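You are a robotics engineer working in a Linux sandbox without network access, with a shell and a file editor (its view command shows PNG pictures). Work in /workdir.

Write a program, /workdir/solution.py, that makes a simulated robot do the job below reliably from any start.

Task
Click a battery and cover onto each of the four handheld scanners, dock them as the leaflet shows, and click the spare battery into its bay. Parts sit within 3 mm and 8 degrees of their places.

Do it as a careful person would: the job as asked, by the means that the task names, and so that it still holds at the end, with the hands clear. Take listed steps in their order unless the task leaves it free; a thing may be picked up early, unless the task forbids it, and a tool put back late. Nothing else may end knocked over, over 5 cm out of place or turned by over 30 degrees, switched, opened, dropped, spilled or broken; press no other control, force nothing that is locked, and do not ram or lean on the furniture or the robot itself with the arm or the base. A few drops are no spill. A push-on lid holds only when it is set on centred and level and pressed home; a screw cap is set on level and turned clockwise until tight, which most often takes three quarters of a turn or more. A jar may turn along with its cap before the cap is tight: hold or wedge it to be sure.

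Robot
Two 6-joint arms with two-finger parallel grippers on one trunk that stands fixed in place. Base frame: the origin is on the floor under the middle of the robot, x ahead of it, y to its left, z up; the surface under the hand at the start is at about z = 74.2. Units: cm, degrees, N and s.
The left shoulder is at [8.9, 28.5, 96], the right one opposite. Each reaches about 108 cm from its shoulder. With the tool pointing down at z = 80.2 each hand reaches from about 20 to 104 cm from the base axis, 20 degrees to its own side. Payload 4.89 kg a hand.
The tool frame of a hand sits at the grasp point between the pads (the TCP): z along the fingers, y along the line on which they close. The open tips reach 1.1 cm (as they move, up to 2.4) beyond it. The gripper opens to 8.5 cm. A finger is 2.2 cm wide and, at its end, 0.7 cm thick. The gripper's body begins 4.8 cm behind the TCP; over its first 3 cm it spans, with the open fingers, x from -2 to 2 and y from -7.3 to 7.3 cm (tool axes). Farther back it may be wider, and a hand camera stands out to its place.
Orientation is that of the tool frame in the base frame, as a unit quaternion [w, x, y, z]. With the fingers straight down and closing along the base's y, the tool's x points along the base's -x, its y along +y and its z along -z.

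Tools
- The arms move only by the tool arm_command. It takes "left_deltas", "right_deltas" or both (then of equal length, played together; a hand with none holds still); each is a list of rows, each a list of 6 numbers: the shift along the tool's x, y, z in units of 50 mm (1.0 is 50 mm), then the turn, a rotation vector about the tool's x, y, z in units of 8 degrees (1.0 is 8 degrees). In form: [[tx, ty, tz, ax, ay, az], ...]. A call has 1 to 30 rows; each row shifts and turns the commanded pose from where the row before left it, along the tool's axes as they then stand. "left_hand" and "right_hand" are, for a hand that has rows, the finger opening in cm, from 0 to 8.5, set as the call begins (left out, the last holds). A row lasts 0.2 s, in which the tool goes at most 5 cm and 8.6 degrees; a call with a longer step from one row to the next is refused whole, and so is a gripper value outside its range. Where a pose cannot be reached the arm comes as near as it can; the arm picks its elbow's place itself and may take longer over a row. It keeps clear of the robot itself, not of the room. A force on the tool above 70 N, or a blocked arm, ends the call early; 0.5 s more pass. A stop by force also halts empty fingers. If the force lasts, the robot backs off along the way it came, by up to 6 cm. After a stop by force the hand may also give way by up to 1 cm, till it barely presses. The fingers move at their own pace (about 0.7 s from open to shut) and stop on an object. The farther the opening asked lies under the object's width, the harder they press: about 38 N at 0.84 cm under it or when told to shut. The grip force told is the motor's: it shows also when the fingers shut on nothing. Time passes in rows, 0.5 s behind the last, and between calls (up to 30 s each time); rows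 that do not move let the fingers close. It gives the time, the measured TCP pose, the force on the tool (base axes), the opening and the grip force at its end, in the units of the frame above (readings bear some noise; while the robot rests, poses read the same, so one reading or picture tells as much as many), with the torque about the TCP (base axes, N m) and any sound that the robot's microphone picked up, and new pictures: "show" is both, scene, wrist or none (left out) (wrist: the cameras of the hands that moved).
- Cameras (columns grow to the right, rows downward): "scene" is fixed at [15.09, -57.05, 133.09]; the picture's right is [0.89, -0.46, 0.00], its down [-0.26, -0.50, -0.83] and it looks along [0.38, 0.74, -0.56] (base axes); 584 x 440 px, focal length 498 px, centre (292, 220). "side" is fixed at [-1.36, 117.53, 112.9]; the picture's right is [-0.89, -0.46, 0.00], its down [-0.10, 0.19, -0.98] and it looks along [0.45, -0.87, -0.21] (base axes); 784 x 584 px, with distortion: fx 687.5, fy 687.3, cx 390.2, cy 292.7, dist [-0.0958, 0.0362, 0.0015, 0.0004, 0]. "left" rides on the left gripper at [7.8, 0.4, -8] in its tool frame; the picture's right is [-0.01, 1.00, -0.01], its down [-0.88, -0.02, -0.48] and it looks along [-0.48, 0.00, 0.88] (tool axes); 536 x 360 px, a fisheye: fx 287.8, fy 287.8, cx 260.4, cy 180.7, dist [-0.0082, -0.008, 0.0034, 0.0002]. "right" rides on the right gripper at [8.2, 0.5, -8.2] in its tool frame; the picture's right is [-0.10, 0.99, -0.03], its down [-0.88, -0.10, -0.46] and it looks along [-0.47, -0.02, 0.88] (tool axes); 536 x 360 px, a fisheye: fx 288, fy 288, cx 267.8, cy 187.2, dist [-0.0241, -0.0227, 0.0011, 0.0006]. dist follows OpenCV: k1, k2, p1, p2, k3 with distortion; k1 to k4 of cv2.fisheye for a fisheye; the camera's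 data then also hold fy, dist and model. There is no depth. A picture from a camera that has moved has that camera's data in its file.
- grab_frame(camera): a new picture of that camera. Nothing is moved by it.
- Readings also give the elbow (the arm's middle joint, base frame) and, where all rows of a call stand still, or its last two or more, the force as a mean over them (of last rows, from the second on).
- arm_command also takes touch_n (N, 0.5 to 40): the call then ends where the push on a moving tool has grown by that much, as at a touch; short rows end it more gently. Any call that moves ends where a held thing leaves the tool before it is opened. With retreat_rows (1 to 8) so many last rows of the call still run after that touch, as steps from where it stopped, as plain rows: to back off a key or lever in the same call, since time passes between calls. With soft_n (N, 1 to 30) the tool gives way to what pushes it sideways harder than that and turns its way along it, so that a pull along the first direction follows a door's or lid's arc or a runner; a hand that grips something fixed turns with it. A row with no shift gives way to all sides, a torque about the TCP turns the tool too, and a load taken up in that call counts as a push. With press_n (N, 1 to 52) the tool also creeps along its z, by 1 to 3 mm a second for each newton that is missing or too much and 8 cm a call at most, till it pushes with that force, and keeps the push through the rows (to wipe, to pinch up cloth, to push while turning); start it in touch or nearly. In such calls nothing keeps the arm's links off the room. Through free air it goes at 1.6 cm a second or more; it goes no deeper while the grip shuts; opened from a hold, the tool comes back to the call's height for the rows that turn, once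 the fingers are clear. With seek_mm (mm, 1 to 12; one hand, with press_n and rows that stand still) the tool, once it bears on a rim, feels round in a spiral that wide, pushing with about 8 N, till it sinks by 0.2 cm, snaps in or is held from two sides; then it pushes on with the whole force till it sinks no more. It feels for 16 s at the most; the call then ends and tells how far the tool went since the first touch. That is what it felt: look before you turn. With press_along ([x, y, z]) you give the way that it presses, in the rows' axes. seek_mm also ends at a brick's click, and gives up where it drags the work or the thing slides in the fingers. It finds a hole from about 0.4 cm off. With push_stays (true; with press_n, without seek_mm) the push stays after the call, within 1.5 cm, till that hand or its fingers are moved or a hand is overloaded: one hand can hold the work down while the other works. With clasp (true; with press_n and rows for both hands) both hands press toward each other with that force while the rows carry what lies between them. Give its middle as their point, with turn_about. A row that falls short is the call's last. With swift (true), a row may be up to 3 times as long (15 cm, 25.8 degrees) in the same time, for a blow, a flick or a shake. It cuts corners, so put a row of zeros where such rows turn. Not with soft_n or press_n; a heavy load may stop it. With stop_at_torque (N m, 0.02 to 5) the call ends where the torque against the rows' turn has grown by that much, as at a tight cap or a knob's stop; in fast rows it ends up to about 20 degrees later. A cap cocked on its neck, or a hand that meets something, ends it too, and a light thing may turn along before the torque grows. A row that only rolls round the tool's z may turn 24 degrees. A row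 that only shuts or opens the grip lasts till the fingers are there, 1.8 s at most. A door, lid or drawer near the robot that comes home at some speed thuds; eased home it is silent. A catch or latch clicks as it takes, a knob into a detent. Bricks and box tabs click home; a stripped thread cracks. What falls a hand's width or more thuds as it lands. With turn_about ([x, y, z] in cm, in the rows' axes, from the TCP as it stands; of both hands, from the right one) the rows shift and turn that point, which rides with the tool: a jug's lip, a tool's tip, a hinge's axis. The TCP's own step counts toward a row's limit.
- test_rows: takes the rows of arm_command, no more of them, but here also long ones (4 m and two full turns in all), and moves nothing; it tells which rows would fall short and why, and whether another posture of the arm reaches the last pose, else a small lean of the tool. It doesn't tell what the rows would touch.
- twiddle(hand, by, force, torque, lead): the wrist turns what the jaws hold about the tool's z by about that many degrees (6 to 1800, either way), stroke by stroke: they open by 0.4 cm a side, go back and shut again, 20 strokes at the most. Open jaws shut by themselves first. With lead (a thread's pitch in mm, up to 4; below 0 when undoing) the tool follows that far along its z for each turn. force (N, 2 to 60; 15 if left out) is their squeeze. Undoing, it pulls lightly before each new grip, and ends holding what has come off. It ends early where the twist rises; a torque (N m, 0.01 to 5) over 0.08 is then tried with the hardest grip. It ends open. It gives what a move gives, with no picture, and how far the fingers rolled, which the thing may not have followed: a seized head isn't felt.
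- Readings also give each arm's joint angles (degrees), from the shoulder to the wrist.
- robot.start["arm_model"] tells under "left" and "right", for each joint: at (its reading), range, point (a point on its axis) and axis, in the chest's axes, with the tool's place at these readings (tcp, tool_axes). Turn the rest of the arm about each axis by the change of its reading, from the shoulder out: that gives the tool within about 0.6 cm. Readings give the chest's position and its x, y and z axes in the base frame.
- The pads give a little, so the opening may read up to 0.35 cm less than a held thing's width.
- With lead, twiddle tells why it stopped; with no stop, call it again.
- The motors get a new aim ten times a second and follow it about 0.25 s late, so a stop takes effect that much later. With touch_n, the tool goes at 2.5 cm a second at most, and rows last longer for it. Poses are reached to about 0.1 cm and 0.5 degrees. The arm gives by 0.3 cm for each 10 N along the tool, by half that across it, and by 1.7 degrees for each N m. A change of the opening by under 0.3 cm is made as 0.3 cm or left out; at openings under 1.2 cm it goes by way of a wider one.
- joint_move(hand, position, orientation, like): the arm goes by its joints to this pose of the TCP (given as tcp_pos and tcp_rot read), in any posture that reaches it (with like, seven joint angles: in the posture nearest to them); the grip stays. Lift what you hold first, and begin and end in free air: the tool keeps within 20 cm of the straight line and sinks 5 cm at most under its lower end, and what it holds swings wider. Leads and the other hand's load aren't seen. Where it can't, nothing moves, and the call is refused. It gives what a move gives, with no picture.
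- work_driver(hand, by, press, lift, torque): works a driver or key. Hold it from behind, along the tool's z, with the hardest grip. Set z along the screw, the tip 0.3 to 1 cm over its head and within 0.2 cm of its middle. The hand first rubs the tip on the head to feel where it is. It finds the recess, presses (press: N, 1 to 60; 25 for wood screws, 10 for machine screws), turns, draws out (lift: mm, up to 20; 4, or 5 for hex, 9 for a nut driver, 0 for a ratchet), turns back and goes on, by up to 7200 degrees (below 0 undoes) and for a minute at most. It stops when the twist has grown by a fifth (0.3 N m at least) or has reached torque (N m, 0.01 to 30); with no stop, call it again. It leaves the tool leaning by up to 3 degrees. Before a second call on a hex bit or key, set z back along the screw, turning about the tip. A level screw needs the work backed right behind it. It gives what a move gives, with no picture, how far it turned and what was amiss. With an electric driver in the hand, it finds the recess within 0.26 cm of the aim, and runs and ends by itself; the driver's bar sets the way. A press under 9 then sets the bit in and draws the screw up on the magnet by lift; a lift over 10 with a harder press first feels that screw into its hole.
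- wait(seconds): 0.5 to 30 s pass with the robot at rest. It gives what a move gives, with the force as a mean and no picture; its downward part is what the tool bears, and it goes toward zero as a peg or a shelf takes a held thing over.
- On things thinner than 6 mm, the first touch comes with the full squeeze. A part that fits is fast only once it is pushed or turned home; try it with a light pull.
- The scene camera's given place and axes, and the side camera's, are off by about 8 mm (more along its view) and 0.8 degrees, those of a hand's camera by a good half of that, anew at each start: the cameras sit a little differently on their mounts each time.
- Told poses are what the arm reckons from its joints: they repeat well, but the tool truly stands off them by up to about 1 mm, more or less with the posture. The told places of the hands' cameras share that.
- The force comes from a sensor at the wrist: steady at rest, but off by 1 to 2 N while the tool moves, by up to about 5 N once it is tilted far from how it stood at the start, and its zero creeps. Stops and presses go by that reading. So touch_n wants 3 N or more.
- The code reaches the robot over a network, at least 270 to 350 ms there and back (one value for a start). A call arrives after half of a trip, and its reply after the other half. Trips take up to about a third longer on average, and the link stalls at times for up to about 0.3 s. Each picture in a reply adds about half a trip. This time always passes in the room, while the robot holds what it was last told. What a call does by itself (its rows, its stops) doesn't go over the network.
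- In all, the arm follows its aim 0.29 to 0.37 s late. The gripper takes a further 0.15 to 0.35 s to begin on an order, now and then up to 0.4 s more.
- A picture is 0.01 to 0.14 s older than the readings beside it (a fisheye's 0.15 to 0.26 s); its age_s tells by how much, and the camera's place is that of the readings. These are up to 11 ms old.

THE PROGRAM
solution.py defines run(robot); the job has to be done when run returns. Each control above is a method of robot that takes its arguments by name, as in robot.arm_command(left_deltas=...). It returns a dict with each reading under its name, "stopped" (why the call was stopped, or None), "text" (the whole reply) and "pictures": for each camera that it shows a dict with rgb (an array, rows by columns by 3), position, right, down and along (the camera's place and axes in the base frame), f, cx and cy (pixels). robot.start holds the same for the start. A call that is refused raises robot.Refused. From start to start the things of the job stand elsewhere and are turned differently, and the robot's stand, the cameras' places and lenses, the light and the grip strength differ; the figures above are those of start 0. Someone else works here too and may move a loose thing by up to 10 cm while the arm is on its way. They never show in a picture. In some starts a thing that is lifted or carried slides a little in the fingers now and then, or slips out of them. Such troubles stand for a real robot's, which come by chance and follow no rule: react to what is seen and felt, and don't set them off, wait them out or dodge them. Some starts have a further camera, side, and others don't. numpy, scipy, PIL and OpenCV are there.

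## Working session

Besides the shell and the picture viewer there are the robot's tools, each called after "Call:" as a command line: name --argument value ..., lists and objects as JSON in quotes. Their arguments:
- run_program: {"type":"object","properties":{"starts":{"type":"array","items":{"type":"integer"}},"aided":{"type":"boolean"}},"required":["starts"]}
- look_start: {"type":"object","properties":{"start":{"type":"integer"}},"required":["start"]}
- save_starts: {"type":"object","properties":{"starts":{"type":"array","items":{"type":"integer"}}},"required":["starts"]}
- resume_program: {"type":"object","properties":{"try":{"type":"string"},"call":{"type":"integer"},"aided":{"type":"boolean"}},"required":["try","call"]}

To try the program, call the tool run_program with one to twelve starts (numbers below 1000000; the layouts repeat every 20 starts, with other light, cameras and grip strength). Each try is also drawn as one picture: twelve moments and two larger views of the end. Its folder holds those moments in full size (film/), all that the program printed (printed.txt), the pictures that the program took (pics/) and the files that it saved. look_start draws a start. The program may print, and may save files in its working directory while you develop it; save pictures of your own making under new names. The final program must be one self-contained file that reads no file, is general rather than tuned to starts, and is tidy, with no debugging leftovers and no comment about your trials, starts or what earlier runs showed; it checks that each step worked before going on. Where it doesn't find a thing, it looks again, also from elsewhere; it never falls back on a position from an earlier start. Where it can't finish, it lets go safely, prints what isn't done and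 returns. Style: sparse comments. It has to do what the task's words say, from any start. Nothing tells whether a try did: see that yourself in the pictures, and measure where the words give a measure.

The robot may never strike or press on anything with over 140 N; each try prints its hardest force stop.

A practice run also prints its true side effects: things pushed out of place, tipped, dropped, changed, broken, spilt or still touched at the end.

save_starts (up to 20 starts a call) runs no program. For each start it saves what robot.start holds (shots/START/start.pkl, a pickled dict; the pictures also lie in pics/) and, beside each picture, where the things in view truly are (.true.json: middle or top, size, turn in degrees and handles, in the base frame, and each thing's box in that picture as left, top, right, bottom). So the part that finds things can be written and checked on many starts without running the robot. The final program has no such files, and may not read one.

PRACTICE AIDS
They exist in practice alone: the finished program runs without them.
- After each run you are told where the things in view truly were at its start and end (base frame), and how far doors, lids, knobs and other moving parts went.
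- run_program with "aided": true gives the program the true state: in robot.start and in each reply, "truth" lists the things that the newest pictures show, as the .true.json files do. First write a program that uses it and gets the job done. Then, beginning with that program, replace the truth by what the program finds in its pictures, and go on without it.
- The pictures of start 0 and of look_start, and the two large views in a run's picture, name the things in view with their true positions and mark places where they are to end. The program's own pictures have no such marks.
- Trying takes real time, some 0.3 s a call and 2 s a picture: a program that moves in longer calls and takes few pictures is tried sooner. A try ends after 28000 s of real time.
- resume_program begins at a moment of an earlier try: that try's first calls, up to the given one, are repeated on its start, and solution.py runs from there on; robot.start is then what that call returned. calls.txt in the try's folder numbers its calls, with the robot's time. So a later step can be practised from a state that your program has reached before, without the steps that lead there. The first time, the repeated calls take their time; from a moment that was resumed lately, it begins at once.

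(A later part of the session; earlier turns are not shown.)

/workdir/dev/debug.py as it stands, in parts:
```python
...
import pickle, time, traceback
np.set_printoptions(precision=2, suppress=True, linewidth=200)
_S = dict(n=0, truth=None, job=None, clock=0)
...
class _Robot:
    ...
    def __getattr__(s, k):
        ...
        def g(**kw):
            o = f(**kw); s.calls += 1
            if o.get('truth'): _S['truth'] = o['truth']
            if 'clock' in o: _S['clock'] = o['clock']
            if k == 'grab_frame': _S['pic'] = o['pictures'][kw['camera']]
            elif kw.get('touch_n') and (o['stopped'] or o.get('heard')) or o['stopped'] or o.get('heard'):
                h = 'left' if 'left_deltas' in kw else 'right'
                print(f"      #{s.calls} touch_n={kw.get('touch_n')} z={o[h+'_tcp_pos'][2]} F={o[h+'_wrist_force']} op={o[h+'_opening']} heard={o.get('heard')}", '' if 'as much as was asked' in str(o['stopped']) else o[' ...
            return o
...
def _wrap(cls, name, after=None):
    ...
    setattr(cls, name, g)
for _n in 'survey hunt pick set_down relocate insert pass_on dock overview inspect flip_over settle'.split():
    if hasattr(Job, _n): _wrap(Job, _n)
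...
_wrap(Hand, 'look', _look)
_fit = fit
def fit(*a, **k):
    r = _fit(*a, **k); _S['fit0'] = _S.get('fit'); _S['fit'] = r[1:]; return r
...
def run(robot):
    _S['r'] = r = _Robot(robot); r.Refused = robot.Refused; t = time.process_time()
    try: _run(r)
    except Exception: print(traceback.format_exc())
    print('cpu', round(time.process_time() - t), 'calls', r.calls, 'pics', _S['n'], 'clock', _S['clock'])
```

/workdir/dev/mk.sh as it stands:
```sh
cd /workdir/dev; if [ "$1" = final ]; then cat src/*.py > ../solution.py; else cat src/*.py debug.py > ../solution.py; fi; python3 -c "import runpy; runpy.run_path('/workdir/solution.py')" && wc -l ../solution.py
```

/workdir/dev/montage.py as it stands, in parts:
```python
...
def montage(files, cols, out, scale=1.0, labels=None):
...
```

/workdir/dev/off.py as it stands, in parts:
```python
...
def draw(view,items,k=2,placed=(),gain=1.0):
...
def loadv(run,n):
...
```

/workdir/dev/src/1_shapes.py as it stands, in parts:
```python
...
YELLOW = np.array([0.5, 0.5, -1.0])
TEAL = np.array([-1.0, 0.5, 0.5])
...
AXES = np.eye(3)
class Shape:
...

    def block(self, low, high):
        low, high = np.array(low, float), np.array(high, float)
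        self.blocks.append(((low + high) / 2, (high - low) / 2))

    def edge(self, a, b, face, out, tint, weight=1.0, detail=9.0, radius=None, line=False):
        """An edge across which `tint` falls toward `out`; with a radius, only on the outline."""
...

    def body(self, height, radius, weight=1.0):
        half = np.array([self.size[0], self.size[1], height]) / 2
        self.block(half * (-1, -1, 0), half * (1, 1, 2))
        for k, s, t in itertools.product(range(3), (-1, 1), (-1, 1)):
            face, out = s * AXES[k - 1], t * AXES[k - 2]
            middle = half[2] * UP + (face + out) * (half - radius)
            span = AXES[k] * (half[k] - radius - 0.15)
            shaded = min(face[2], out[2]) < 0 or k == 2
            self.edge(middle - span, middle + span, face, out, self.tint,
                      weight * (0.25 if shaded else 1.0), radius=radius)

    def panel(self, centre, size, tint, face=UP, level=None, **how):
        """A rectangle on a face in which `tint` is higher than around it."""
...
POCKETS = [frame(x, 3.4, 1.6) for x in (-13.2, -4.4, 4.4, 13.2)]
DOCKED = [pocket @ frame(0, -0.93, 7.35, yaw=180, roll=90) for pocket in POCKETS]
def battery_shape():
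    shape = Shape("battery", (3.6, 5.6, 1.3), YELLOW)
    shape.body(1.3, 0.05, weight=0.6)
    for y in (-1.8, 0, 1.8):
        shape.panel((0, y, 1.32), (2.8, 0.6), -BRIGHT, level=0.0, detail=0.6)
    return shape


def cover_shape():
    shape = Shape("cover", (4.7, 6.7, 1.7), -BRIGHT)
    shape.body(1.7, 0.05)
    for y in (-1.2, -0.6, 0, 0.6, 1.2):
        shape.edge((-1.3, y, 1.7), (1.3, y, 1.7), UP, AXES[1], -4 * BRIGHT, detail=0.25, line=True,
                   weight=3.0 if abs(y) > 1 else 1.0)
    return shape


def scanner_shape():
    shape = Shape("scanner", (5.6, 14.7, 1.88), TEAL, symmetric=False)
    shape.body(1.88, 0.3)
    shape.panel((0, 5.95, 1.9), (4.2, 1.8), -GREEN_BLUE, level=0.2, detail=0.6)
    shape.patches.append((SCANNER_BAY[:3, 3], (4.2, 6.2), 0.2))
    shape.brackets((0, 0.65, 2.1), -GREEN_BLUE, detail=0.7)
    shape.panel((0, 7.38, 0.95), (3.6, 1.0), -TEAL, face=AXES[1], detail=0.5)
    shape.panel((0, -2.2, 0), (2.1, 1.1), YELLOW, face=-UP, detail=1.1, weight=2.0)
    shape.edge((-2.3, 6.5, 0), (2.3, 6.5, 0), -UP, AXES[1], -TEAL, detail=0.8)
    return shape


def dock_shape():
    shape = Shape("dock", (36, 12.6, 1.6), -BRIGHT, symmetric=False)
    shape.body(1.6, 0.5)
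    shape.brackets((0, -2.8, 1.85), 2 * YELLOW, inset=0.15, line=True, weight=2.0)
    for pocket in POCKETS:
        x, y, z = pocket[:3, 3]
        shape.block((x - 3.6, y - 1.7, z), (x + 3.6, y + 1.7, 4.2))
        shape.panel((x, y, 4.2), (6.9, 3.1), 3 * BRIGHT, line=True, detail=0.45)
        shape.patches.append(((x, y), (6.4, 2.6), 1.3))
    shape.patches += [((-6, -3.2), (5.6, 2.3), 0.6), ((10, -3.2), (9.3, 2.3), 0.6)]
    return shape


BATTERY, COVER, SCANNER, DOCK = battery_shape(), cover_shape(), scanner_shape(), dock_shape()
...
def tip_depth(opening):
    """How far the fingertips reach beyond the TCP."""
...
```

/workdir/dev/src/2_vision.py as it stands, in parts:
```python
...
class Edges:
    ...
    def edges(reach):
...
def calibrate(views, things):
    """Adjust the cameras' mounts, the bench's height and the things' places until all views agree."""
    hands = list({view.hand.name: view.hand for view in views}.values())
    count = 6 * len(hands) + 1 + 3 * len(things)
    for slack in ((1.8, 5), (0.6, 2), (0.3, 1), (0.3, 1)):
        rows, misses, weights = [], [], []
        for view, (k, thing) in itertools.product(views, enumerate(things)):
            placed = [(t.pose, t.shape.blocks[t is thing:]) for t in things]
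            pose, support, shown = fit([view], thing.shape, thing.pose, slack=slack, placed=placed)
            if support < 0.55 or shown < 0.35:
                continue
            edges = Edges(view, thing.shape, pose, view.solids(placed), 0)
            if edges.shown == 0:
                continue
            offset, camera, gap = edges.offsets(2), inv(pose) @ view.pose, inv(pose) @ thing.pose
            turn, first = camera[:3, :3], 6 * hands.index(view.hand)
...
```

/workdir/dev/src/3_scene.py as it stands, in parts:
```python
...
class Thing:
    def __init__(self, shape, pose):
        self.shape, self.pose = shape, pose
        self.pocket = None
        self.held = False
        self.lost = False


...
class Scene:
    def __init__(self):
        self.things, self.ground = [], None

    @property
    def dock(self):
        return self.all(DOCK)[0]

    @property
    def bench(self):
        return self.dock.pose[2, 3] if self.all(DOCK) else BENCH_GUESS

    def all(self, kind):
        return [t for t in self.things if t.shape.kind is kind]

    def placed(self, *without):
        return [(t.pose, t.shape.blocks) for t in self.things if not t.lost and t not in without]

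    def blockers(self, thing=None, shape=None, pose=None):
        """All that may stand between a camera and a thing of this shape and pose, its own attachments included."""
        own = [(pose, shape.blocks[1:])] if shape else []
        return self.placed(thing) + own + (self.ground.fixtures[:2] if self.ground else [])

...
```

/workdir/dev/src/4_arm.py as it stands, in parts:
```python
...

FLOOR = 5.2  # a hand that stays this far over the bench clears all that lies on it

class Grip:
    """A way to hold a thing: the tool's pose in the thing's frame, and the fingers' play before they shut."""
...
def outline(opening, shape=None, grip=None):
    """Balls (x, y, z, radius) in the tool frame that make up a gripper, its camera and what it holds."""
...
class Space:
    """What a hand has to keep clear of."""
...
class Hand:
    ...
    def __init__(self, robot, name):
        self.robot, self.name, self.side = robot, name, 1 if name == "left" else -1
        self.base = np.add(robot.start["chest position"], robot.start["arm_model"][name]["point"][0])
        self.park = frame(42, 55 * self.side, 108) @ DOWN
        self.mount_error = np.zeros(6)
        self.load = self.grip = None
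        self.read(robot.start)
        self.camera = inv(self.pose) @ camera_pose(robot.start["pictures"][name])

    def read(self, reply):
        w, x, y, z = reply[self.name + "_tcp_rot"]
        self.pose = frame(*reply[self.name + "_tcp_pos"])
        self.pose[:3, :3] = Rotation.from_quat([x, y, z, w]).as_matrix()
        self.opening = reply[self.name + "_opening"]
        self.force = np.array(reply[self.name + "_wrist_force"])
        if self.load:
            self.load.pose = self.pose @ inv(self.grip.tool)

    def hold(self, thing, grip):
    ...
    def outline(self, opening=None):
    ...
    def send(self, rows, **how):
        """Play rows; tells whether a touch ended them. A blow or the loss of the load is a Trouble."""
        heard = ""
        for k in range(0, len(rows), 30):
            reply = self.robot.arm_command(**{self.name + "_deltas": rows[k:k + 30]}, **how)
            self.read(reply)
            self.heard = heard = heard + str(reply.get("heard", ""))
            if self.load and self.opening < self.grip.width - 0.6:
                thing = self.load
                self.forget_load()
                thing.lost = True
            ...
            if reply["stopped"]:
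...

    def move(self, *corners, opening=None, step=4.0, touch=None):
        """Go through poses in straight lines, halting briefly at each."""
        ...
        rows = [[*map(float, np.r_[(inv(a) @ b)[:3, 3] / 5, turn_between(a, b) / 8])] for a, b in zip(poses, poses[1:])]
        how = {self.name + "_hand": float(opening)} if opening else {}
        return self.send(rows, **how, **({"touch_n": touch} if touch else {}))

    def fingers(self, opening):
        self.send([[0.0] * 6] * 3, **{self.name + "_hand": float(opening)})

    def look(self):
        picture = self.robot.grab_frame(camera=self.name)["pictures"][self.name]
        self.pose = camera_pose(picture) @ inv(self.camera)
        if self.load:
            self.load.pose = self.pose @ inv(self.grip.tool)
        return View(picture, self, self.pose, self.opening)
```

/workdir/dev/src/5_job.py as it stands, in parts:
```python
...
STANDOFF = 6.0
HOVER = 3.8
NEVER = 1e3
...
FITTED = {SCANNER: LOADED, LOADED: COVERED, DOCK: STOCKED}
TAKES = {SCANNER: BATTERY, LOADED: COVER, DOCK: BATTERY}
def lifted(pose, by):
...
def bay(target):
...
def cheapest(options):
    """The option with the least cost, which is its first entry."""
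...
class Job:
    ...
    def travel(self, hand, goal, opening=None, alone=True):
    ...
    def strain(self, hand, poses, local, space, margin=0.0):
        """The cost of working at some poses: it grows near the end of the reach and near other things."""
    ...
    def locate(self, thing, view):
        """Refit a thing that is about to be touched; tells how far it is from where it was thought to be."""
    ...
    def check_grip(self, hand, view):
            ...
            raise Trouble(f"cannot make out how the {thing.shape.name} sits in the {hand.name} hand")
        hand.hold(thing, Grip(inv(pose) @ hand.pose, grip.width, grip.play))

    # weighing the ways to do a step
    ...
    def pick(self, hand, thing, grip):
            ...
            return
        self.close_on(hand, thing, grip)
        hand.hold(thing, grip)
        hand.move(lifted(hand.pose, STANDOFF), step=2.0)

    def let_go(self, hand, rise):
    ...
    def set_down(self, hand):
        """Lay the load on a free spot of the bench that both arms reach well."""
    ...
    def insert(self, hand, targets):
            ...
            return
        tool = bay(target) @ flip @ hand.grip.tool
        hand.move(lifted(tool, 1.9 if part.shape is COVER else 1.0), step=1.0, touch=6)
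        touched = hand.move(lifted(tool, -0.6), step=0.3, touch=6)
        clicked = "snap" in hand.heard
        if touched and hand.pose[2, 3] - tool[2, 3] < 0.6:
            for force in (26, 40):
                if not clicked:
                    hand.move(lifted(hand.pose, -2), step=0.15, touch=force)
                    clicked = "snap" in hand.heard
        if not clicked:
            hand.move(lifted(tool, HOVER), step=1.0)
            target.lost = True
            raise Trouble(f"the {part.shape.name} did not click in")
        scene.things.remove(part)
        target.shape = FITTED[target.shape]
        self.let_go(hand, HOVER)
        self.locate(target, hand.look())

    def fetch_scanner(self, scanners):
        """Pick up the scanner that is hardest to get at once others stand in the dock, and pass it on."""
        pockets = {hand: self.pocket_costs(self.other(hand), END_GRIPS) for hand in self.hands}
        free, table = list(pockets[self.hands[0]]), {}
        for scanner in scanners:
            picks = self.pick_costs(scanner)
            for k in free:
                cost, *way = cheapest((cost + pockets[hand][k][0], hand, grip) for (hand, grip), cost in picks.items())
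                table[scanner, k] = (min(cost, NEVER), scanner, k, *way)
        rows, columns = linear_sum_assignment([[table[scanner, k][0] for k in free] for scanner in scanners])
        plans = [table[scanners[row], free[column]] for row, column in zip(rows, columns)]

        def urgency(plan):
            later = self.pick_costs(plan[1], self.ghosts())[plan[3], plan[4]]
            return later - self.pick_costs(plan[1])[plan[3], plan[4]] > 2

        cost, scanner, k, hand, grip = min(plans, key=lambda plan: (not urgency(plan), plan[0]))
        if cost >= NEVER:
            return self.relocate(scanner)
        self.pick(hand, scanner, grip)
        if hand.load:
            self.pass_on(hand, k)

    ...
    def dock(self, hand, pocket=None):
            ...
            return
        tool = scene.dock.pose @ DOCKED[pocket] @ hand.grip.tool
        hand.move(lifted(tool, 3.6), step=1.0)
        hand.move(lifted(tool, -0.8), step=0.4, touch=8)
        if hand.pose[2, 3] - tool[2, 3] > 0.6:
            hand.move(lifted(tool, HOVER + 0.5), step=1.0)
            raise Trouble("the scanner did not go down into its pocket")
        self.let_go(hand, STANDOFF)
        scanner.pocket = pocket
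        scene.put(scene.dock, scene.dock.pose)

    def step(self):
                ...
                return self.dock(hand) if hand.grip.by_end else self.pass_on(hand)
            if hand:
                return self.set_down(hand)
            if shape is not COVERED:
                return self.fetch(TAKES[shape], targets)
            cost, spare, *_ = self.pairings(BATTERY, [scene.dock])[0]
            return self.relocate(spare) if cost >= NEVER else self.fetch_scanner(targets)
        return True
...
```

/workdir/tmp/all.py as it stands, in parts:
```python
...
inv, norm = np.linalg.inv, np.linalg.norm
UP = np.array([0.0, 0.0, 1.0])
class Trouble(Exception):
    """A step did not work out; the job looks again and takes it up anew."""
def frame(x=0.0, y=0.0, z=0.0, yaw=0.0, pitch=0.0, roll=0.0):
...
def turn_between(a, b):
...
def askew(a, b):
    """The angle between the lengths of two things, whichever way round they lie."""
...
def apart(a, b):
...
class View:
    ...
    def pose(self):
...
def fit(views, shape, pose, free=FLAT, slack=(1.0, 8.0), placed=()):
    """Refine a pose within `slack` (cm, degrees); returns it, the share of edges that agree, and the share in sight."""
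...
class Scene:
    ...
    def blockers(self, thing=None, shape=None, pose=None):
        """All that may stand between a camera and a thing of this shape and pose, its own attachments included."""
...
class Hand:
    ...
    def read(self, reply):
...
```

View /workdir/tmp/m1.png

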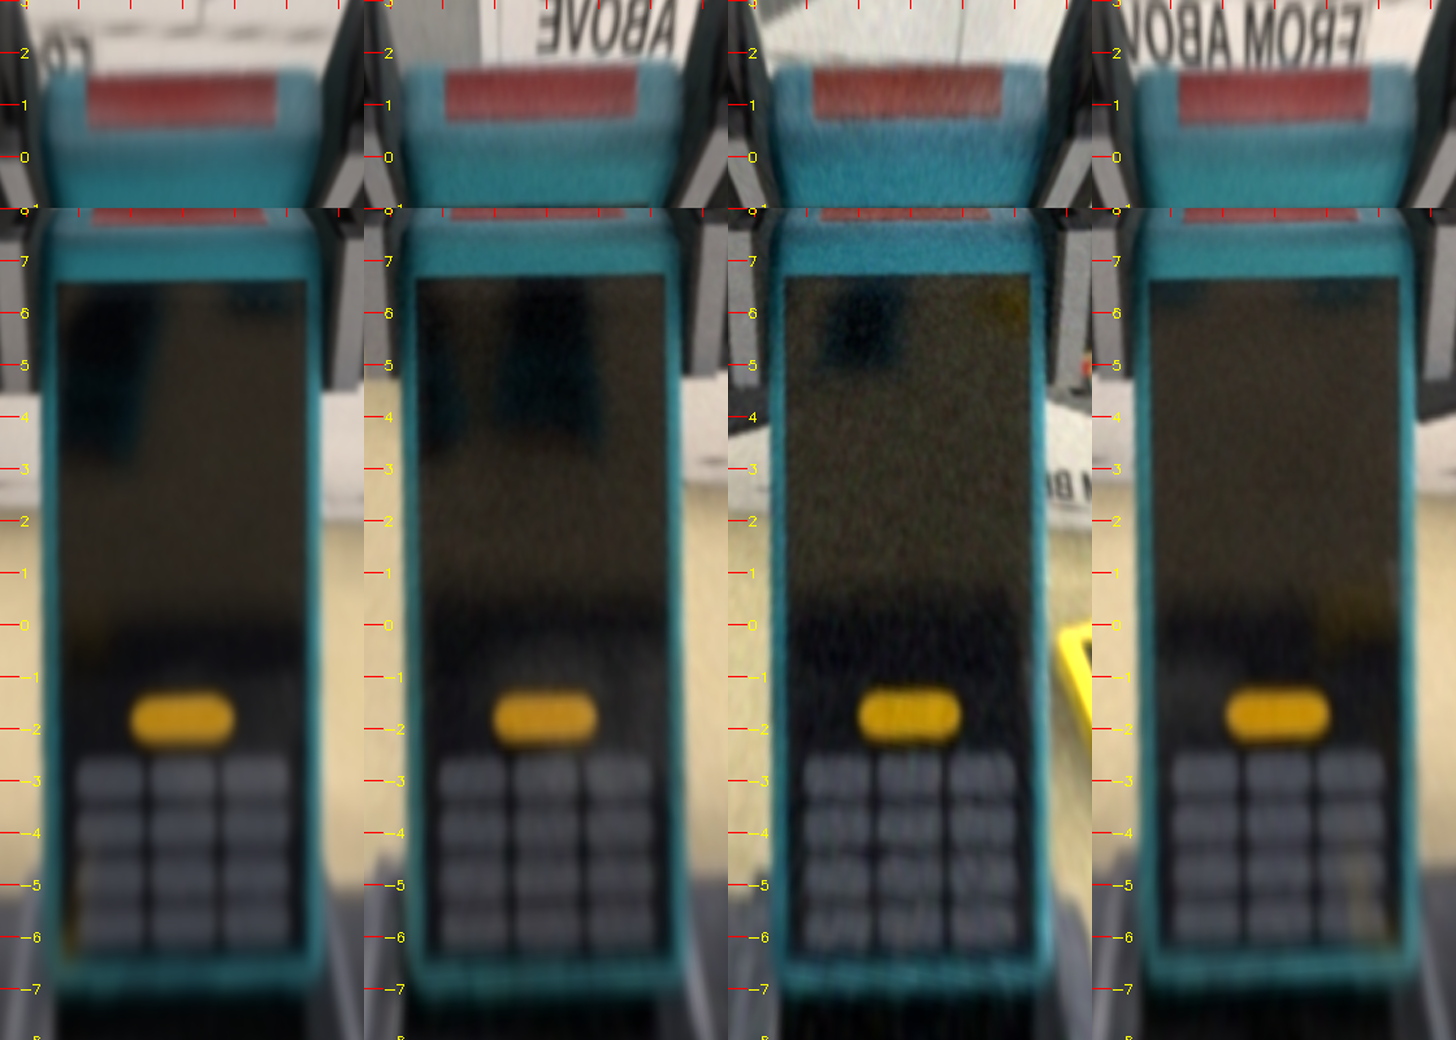

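```bash
cd /workdir/dev; python3 - <<'EOF'
p='src/1_shapes.py'; s=open(p).read()
s=s.replace('''    def body(self, height, radius, weight=1.0):
        half = np.array([self.size[0], self.size[1], height]) / 2
        self.block(half * (-1, -1, 0), half * (1, 1, 2))
''','''    def body(self, radius, weight=1.0, foot=0.0):
        half = (self.size - foot * UP) / 2
        self.block(half * (-1, -1, 0), self.size * (0.5, 0.5, 1))
''')
s=s.replace("middle = half[2] * UP + (face + out)","middle = (half[2] + foot) * UP + (face + out)")
s=s.replace("shape.body(1.3, 0.05, weight=0.6)","shape.body(0.05, weight=0.6)").replace("shape.body(1.7, 0.05)","shape.body(0.05)").replace("shape.body(1.88, 0.3)","shape.body(0.3, foot=0.1)").replace("shape.body(1.6, 0.5)","shape.body(0.5)")
s=s.replace('''    shape.panel((0, 7.38, 0.95), (3.6, 1.0), -TEAL, face=AXES[1], detail=0.5)
    shape.panel((0, -2.2, 0), (2.1, 1.1), YELLOW, face=-UP, detail=1.1, weight=2.0)
    shape.edge((-2.3, 6.5, 0), (2.3, 6.5, 0), -UP, AXES[1], -TEAL, detail=0.8)
''','''    shape.panel((0, 7.4, 1.1), (3.65, 1.1), -TEAL, face=AXES[1], detail=0.9)
    shape.panel((0, -1.78, 0), (1.9, 0.85), YELLOW, face=-UP, detail=0.85, weight=2.0)
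    shape.panel((0, 0.03, 0.1), (4.87, 13.05), -TEAL, face=-UP, detail=0.4)
''')
open(p,'w').write(s)
EOF
cat > t14.py <<'EOF'
from off import *
ims=[]
for n in (42,43,45,47,50,53,56):
    v,sc=loadv('012_start11',n); t=[t for t in sc.things if t.held][0]
    u=min([u for u in v.truth if u['name']=='handheld scanner'],key=lambda u:norm(t.pose[:3,3]-u['centre']))
    P=frame(*u['centre'],yaw=u['yaw'],roll=u['tilt'])@frame(0,-0.03,-1.1)
    pl=sc.blockers(t,t.shape,t.pose)
    p,su,sh=fit([v],t.shape,t.pose,(1,2,3),(0.4,4),pl); d=inv(P)@p
    p2,su2,sh=fit([v],t.shape,p,range(6),(0.1,1),pl); d2=inv(P)@p2
    print(n,round(su,2),d[:3,3],turn_between(np.eye(4),d),'|',round(su2,2),d2[:3,3],turn_between(np.eye(4),d2))
    if n in (42,50,53): ims.append(draw(v,[(t.shape,p)],k=3,gain=1.8,placed=pl)[150:1000,550:1150])
for n in (41,49,52,55):
    v,sc=loadv('012_start11',n); t=[t for t in sc.things if t.held][0]; pl=sc.blockers(t,t.shape,t.pose)
    p,su,sh=fit([v],t.shape,t.pose,(1,2,3),(0.4,4),pl); d=inv(t.pose)@p; print(n,round(su,2),d[:3,3],turn_between(np.eye(4),d))
montage(ims,3,'../tmp/m1.png',1)
EOF
python3 t14.py
```

```text
42 0.67 [-0.03  0.03 -0.03] [ 0.1  -0.43  0.09] | 0.77 [ 0.02 -0.    0.01] [ 0.23 -0.71  0.16]
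43 0.68 [-0.   -0.06  0.04] [ 0.14 -0.43  0.09] | 0.76 [ 0.05 -0.1   0.07] [ 0.26 -0.57  0.16]
45 0.67 [-0.08 -0.01 -0.01] [ 0.79  0.09 -0.25] | 0.78 [-0.03 -0.04  0.03] [ 0.91 -0.12 -0.17]
47 0.66 [-0.05 -0.02 -0.04] [ 0.19 -0.43  0.1 ] | 0.78 [-0.01 -0.05 -0.01] [ 0.28 -0.6   0.18]
50 0.59 [-0.1   0.08 -0.06] [ 0.55 -0.09  0.18] | 0.83 [-0.03  0.01  0.02] [ 0.76 -0.3   0.58]
53 0.7 [-0.06 -0.02  0.06] [1.09 0.14 0.05] | 0.8 [-0.02 -0.03  0.09] [1.1  0.18 0.31]
56 0.67 [ 0.01  0.04 -0.  ] [ 0.11 -0.31  0.25] | 0.84 [ 0.06 -0.01  0.05] [ 0.3  -0.35  0.46]
41 0.73 [ 0.    0.06 -0.1 ] [ 0.51  0.   -0.  ]
49 0.78 [ 0.    0.06 -0.04] [ 0.87  0.   -0.  ]
52 0.8 [ 0.    0.13 -0.07] [ 1.14  0.   -0.  ]
55 0.71 [ 0.    0.2  -0.09] [ 0.97  0.   -0.  ]
```

View /workdir/tmp/m1.png

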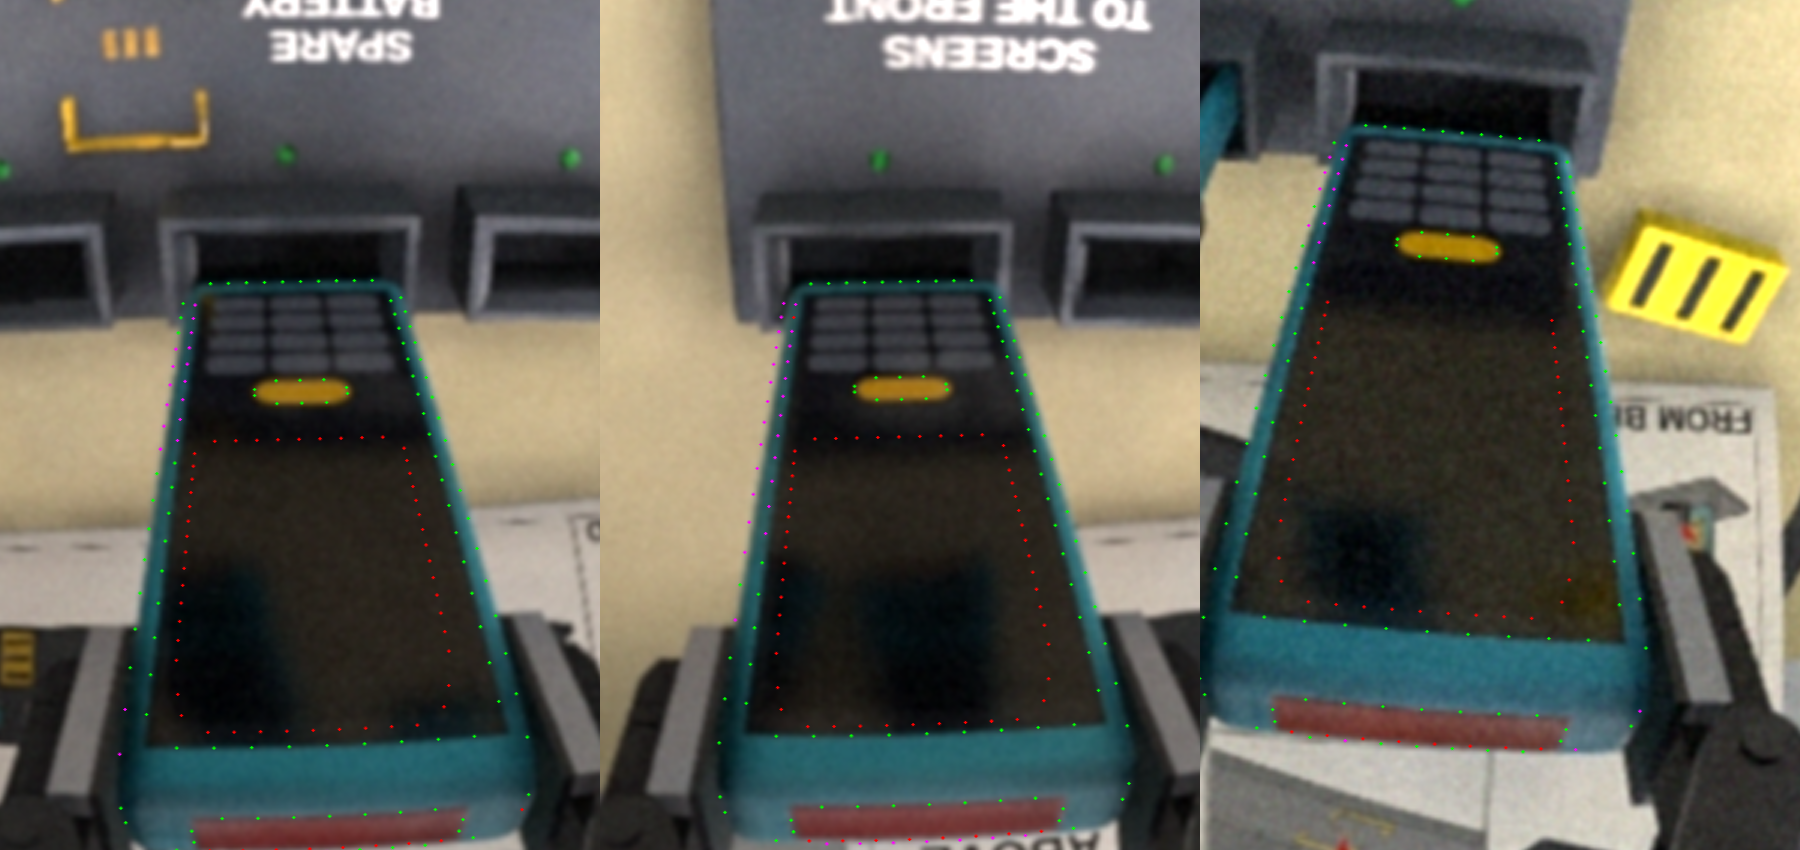

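```bash
cd /workdir/dev; python3 - <<'EOF'
p='src/1_shapes.py'; s=open(p).read()
s=s.replace('''    def block(self, low, high):''','''    @property
    def core(self):
        """The blocks that can hide the shape's own edges."""
        centre, half = self.blocks[0]
        return [(centre, half - 0.3)] + self.blocks[1:]

    def block(self, low, high):''')
open(p,'w').write(s)
p='src/2_vision.py'; s=open(p).read()
s=s.replace("t.shape.blocks[t is thing:]","t.shape.core if t is thing else t.shape.blocks")
open(p,'w').write(s)
p='src/3_scene.py'; s=open(p).read()
s=s.replace("own = [(pose, shape.blocks[1:])]","own = [(pose, shape.core)]")
open(p,'w').write(s)

p='src/4_arm.py'; s=open(p).read()
s=s.replace('''        self.force = np.array(reply[self.name + "_wrist_force"])
''','''        self.force = np.array(reply.get(self.name + "_mean force", reply[self.name + "_wrist_force"]))
        self.clicked = self.clicked or "snap" in str(reply.get("heard"))
''')
s=s.replace('''        self.load = self.grip = None
        self.read(robot.start)''','''        self.load = self.grip = None
        self.clicked = False
        self.read(robot.start)''')
s=s.replace('''        heard = ""
''','').replace('''            self.heard = heard = heard + str(reply.get("heard", ""))
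''','')
s=s.replace('''        how = {self.name + "_hand": float(opening)} if opening else {}''','''        how = {} if opening is None else {self.name + "_hand": float(opening)}''')
s=s.replace('''    def fingers(self, opening):
        self.send([[0.0] * 6] * 3, **{self.name + "_hand": float(opening)})
''','''    def fingers(self, opening):
        self.send(STILL, **{self.name + "_hand": float(opening)})

    def nudge(self, shift):
        self.send([[*map(float, shift @ self.pose[:3, :3] / 15), 0.0, 0.0, 0.0]] * 3 + STILL)

    def push(self, lowest):
        """From a touch, press down ever harder until a click, giving way to side forces; then ease off."""
        rest, aim = self.force, self.pose[:3, 3].copy()
        for _ in range(9):
            felt = self.force - rest
            more = min(13, 61 - norm(felt))
            if self.clicked or more < 3 or self.pose[2, 3] < lowest:
                break
            shift = np.r_[0.024 * felt[:2], -0.036 * more]
            aim += shift
            self.nudge(shift)
        self.nudge(self.pose[:3, 3] - aim)
''')
s=s.replace('''FLOOR = 5.2  #''','''STILL = [[0.0] * 6] * 3
FLOOR = 5.2  #''')
open(p,'w').write(s)

p='src/5_job.py'; s=open(p).read()
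a=s.index("        tool = bay(target) @ flip @ hand.grip.tool\n"); b=s.index("    def fetch_scanner")
s=s[:a]+'''        tool = bay(target) @ flip @ hand.grip.tool
        hand.clicked = False
        hand.move(lifted(tool, 1.9 if part.shape is COVER else 1.0), step=1.0, touch=6)
        if hand.move(lifted(tool, -0.6), step=0.3, touch=6) and hand.pose[2, 3] < tool[2, 3] + 0.6:
            hand.push(tool[2, 3] - 0.25)
        if not hand.clicked and abs(hand.pose[2, 3] - tool[2, 3] + 0.1) > 0.35:
            hand.move(lifted(tool, HOVER), step=1.0)
            target.lost = True
            raise Trouble(f"the {part.shape.name} does not go into its bay")
        self.let_go(hand, HOVER)
        part.pose = bay(target)
        self.conclude(hand, part, target)

    def conclude(self, hand, part, target):
        """Book a part that has clicked, and see that it sits in its place."""
        if hand.clicked:
            self.scene.things.remove(part)
            target.shape = FITTED[target.shape]
        view = hand.look()
        self.locate(target, view)
        if not hand.clicked:
            self.locate(part, view)

    def press_home(self, part, target):
        """Press on a part that lies loose in its bay with shut fingers."""
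        space, top = Space(self.scene, part, target), lifted(part.pose, part.shape.size[2])
        options = []
        for hand, yaw, lean in itertools.product(self.hands, range(0, 360, 45), (0, 15, -15)):
            tool = top @ frame(yaw=yaw) @ DOWN @ frame(pitch=lean) @ frame(z=-tip_depth(0))
            cost = self.strain(hand, [tool, lifted(tool, HOVER)], outline(0), space)
            options.append((cost + abs(lean) / 4 + 0.02 * apart(tool, hand.pose), hand, tool))
        cost, hand, tool = cheapest(options)
        part.pressed = True
        if cost >= NEVER:
            return
        self.travel(hand, lifted(tool, HOVER), 0.0)
        hand.clicked = False
        if hand.move(lifted(tool, -0.6), step=0.4, touch=6):
            hand.push(tool[2, 3] - 0.5)
        hand.move(lifted(tool, HOVER + 2), step=2.0, opening=8.0)
        self.conclude(hand, part, target)

'''+s[b:]
s=s.replace('''        hand.hold(thing, Grip(inv(pose) @ hand.pose, grip.width, grip.play))
''','''        if grip.by_end:
            pose = fit([view], thing.shape, pose, (0, 1, 2, 3, 5), (0.1, 1), placed)[0]
        hand.hold(thing, Grip(inv(pose) @ hand.pose, grip.width, grip.play))
''')
s=s.replace('''        tool = scene.dock.pose @ DOCKED[pocket] @ hand.grip.tool
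        hand.move(lifted(tool, 3.6), step=1.0)
        hand.move(lifted(tool, -0.8), step=0.4, touch=8)
        if hand.pose''','''        tool = scene.dock.pose @ DOCKED[pocket] @ hand.grip.tool
        # With its foot against the pocket's back wall, a scanner does not tip back under the battery's weight.
        foot = scene.dock.pose @ POCKETS[pocket]
        snug = foot @ frame(y=0.28, roll=2) @ inv(foot) @ tool
        hand.move(lifted(tool, 3.6), step=1.0)
        if not hand.move(lifted(tool, 0.5), step=0.5, touch=8):
            hand.move(lifted(snug, 0.5))
            hand.move(lifted(snug, -0.8), step=0.3, touch=8)
        if hand.pose''')
s=s.replace('''            if hand:
                return self.set_down(hand)
''','''            if hand:
                return self.set_down(hand)
            for part, target in itertools.product(scene.all(TAKES.get(shape)), targets):
                if apart(part.pose, bay(target)) < 0.4 and askew(part.pose, target.pose) < 6 and not part.pressed:
                    return self.press_home(part, target)
''')
s=s.replace('''        hand.hold(thing, grip)
        hand.move(lifted(hand.pose, STANDOFF), step=2.0)''','''        hand.hold(thing, grip)
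        thing.pressed = False
        hand.move(lifted(hand.pose, STANDOFF), step=2.0)''')
open(p,'w').write(s)
p='src/3_scene.py'; s=open(p).read()
s=s.replace('''        self.held = False
        self.lost = False
''','''        self.held = self.lost = self.pressed = False
''')
open(p,'w').write(s)

p='debug.py'; s=open(p).read()
s=s.replace("np.set_printoptions","""_log = open('log.txt', 'w'); _print = print
def print(*a):
    _print(*a, file=_log, flush=True)
    if not str(a[0]).startswith((' ', '[')): _print(*a)
np.set_printoptions""",1)
s=s.replace("dock overview","dock press_home overview")
s=s.replace("""_fit = fit
""","""_wrap(Hand, 'nudge', lambda h, r, *a: print(f"      #{_S['r'].calls} nudge", h.pose[:3, 3], h.force, h.clicked))
_fit = fit
""")
s=s.replace("""    print('cpu',""","""    print('tilts', [(t['centre'], t['tilt']) for t in _S['truth'] or [] if t['name'] == 'handheld scanner'])
    print('cpu',""")
s=s.replace("o['stopped'] or o.get('heard'):","o['stopped'] or o.get('heard', 'snap') != 'snap':")
open(p,'w').write(s)
EOF
python3 t14.py | head -7; bash mk.sh
```

```text
42 0.8 [-0.03  0.03 -0.03] [ 0.1  -0.43  0.09] | 0.92 [ 0.02 -0.    0.01] [ 0.23 -0.71  0.16]
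43 0.82 [-0.   -0.06  0.04] [ 0.14 -0.43  0.09] | 0.91 [ 0.05 -0.1   0.07] [ 0.26 -0.57  0.16]
45 0.8 [-0.08 -0.01 -0.01] [ 0.79  0.09 -0.25] | 0.92 [-0.03 -0.04  0.03] [ 0.91 -0.12 -0.17]
47 0.81 [-0.05 -0.02 -0.04] [ 0.19 -0.43  0.1 ] | 0.92 [-0.01 -0.05 -0.01] [ 0.28 -0.6   0.18]
50 0.71 [-0.1   0.08 -0.06] [ 0.55 -0.09  0.18] | 0.91 [-0.03  0.01  0.02] [ 0.76 -0.3   0.58]
53 0.83 [-0.06 -0.02  0.06] [1.09 0.14 0.05] | 0.91 [-0.02 -0.03  0.09] [1.1  0.18 0.31]
56 0.74 [ 0.01  0.04 -0.  ] [ 0.11 -0.31  0.25] | 0.91 [ 0.06 -0.01  0.05] [ 0.3  -0.35  0.46]
1491 ../solution.py
```

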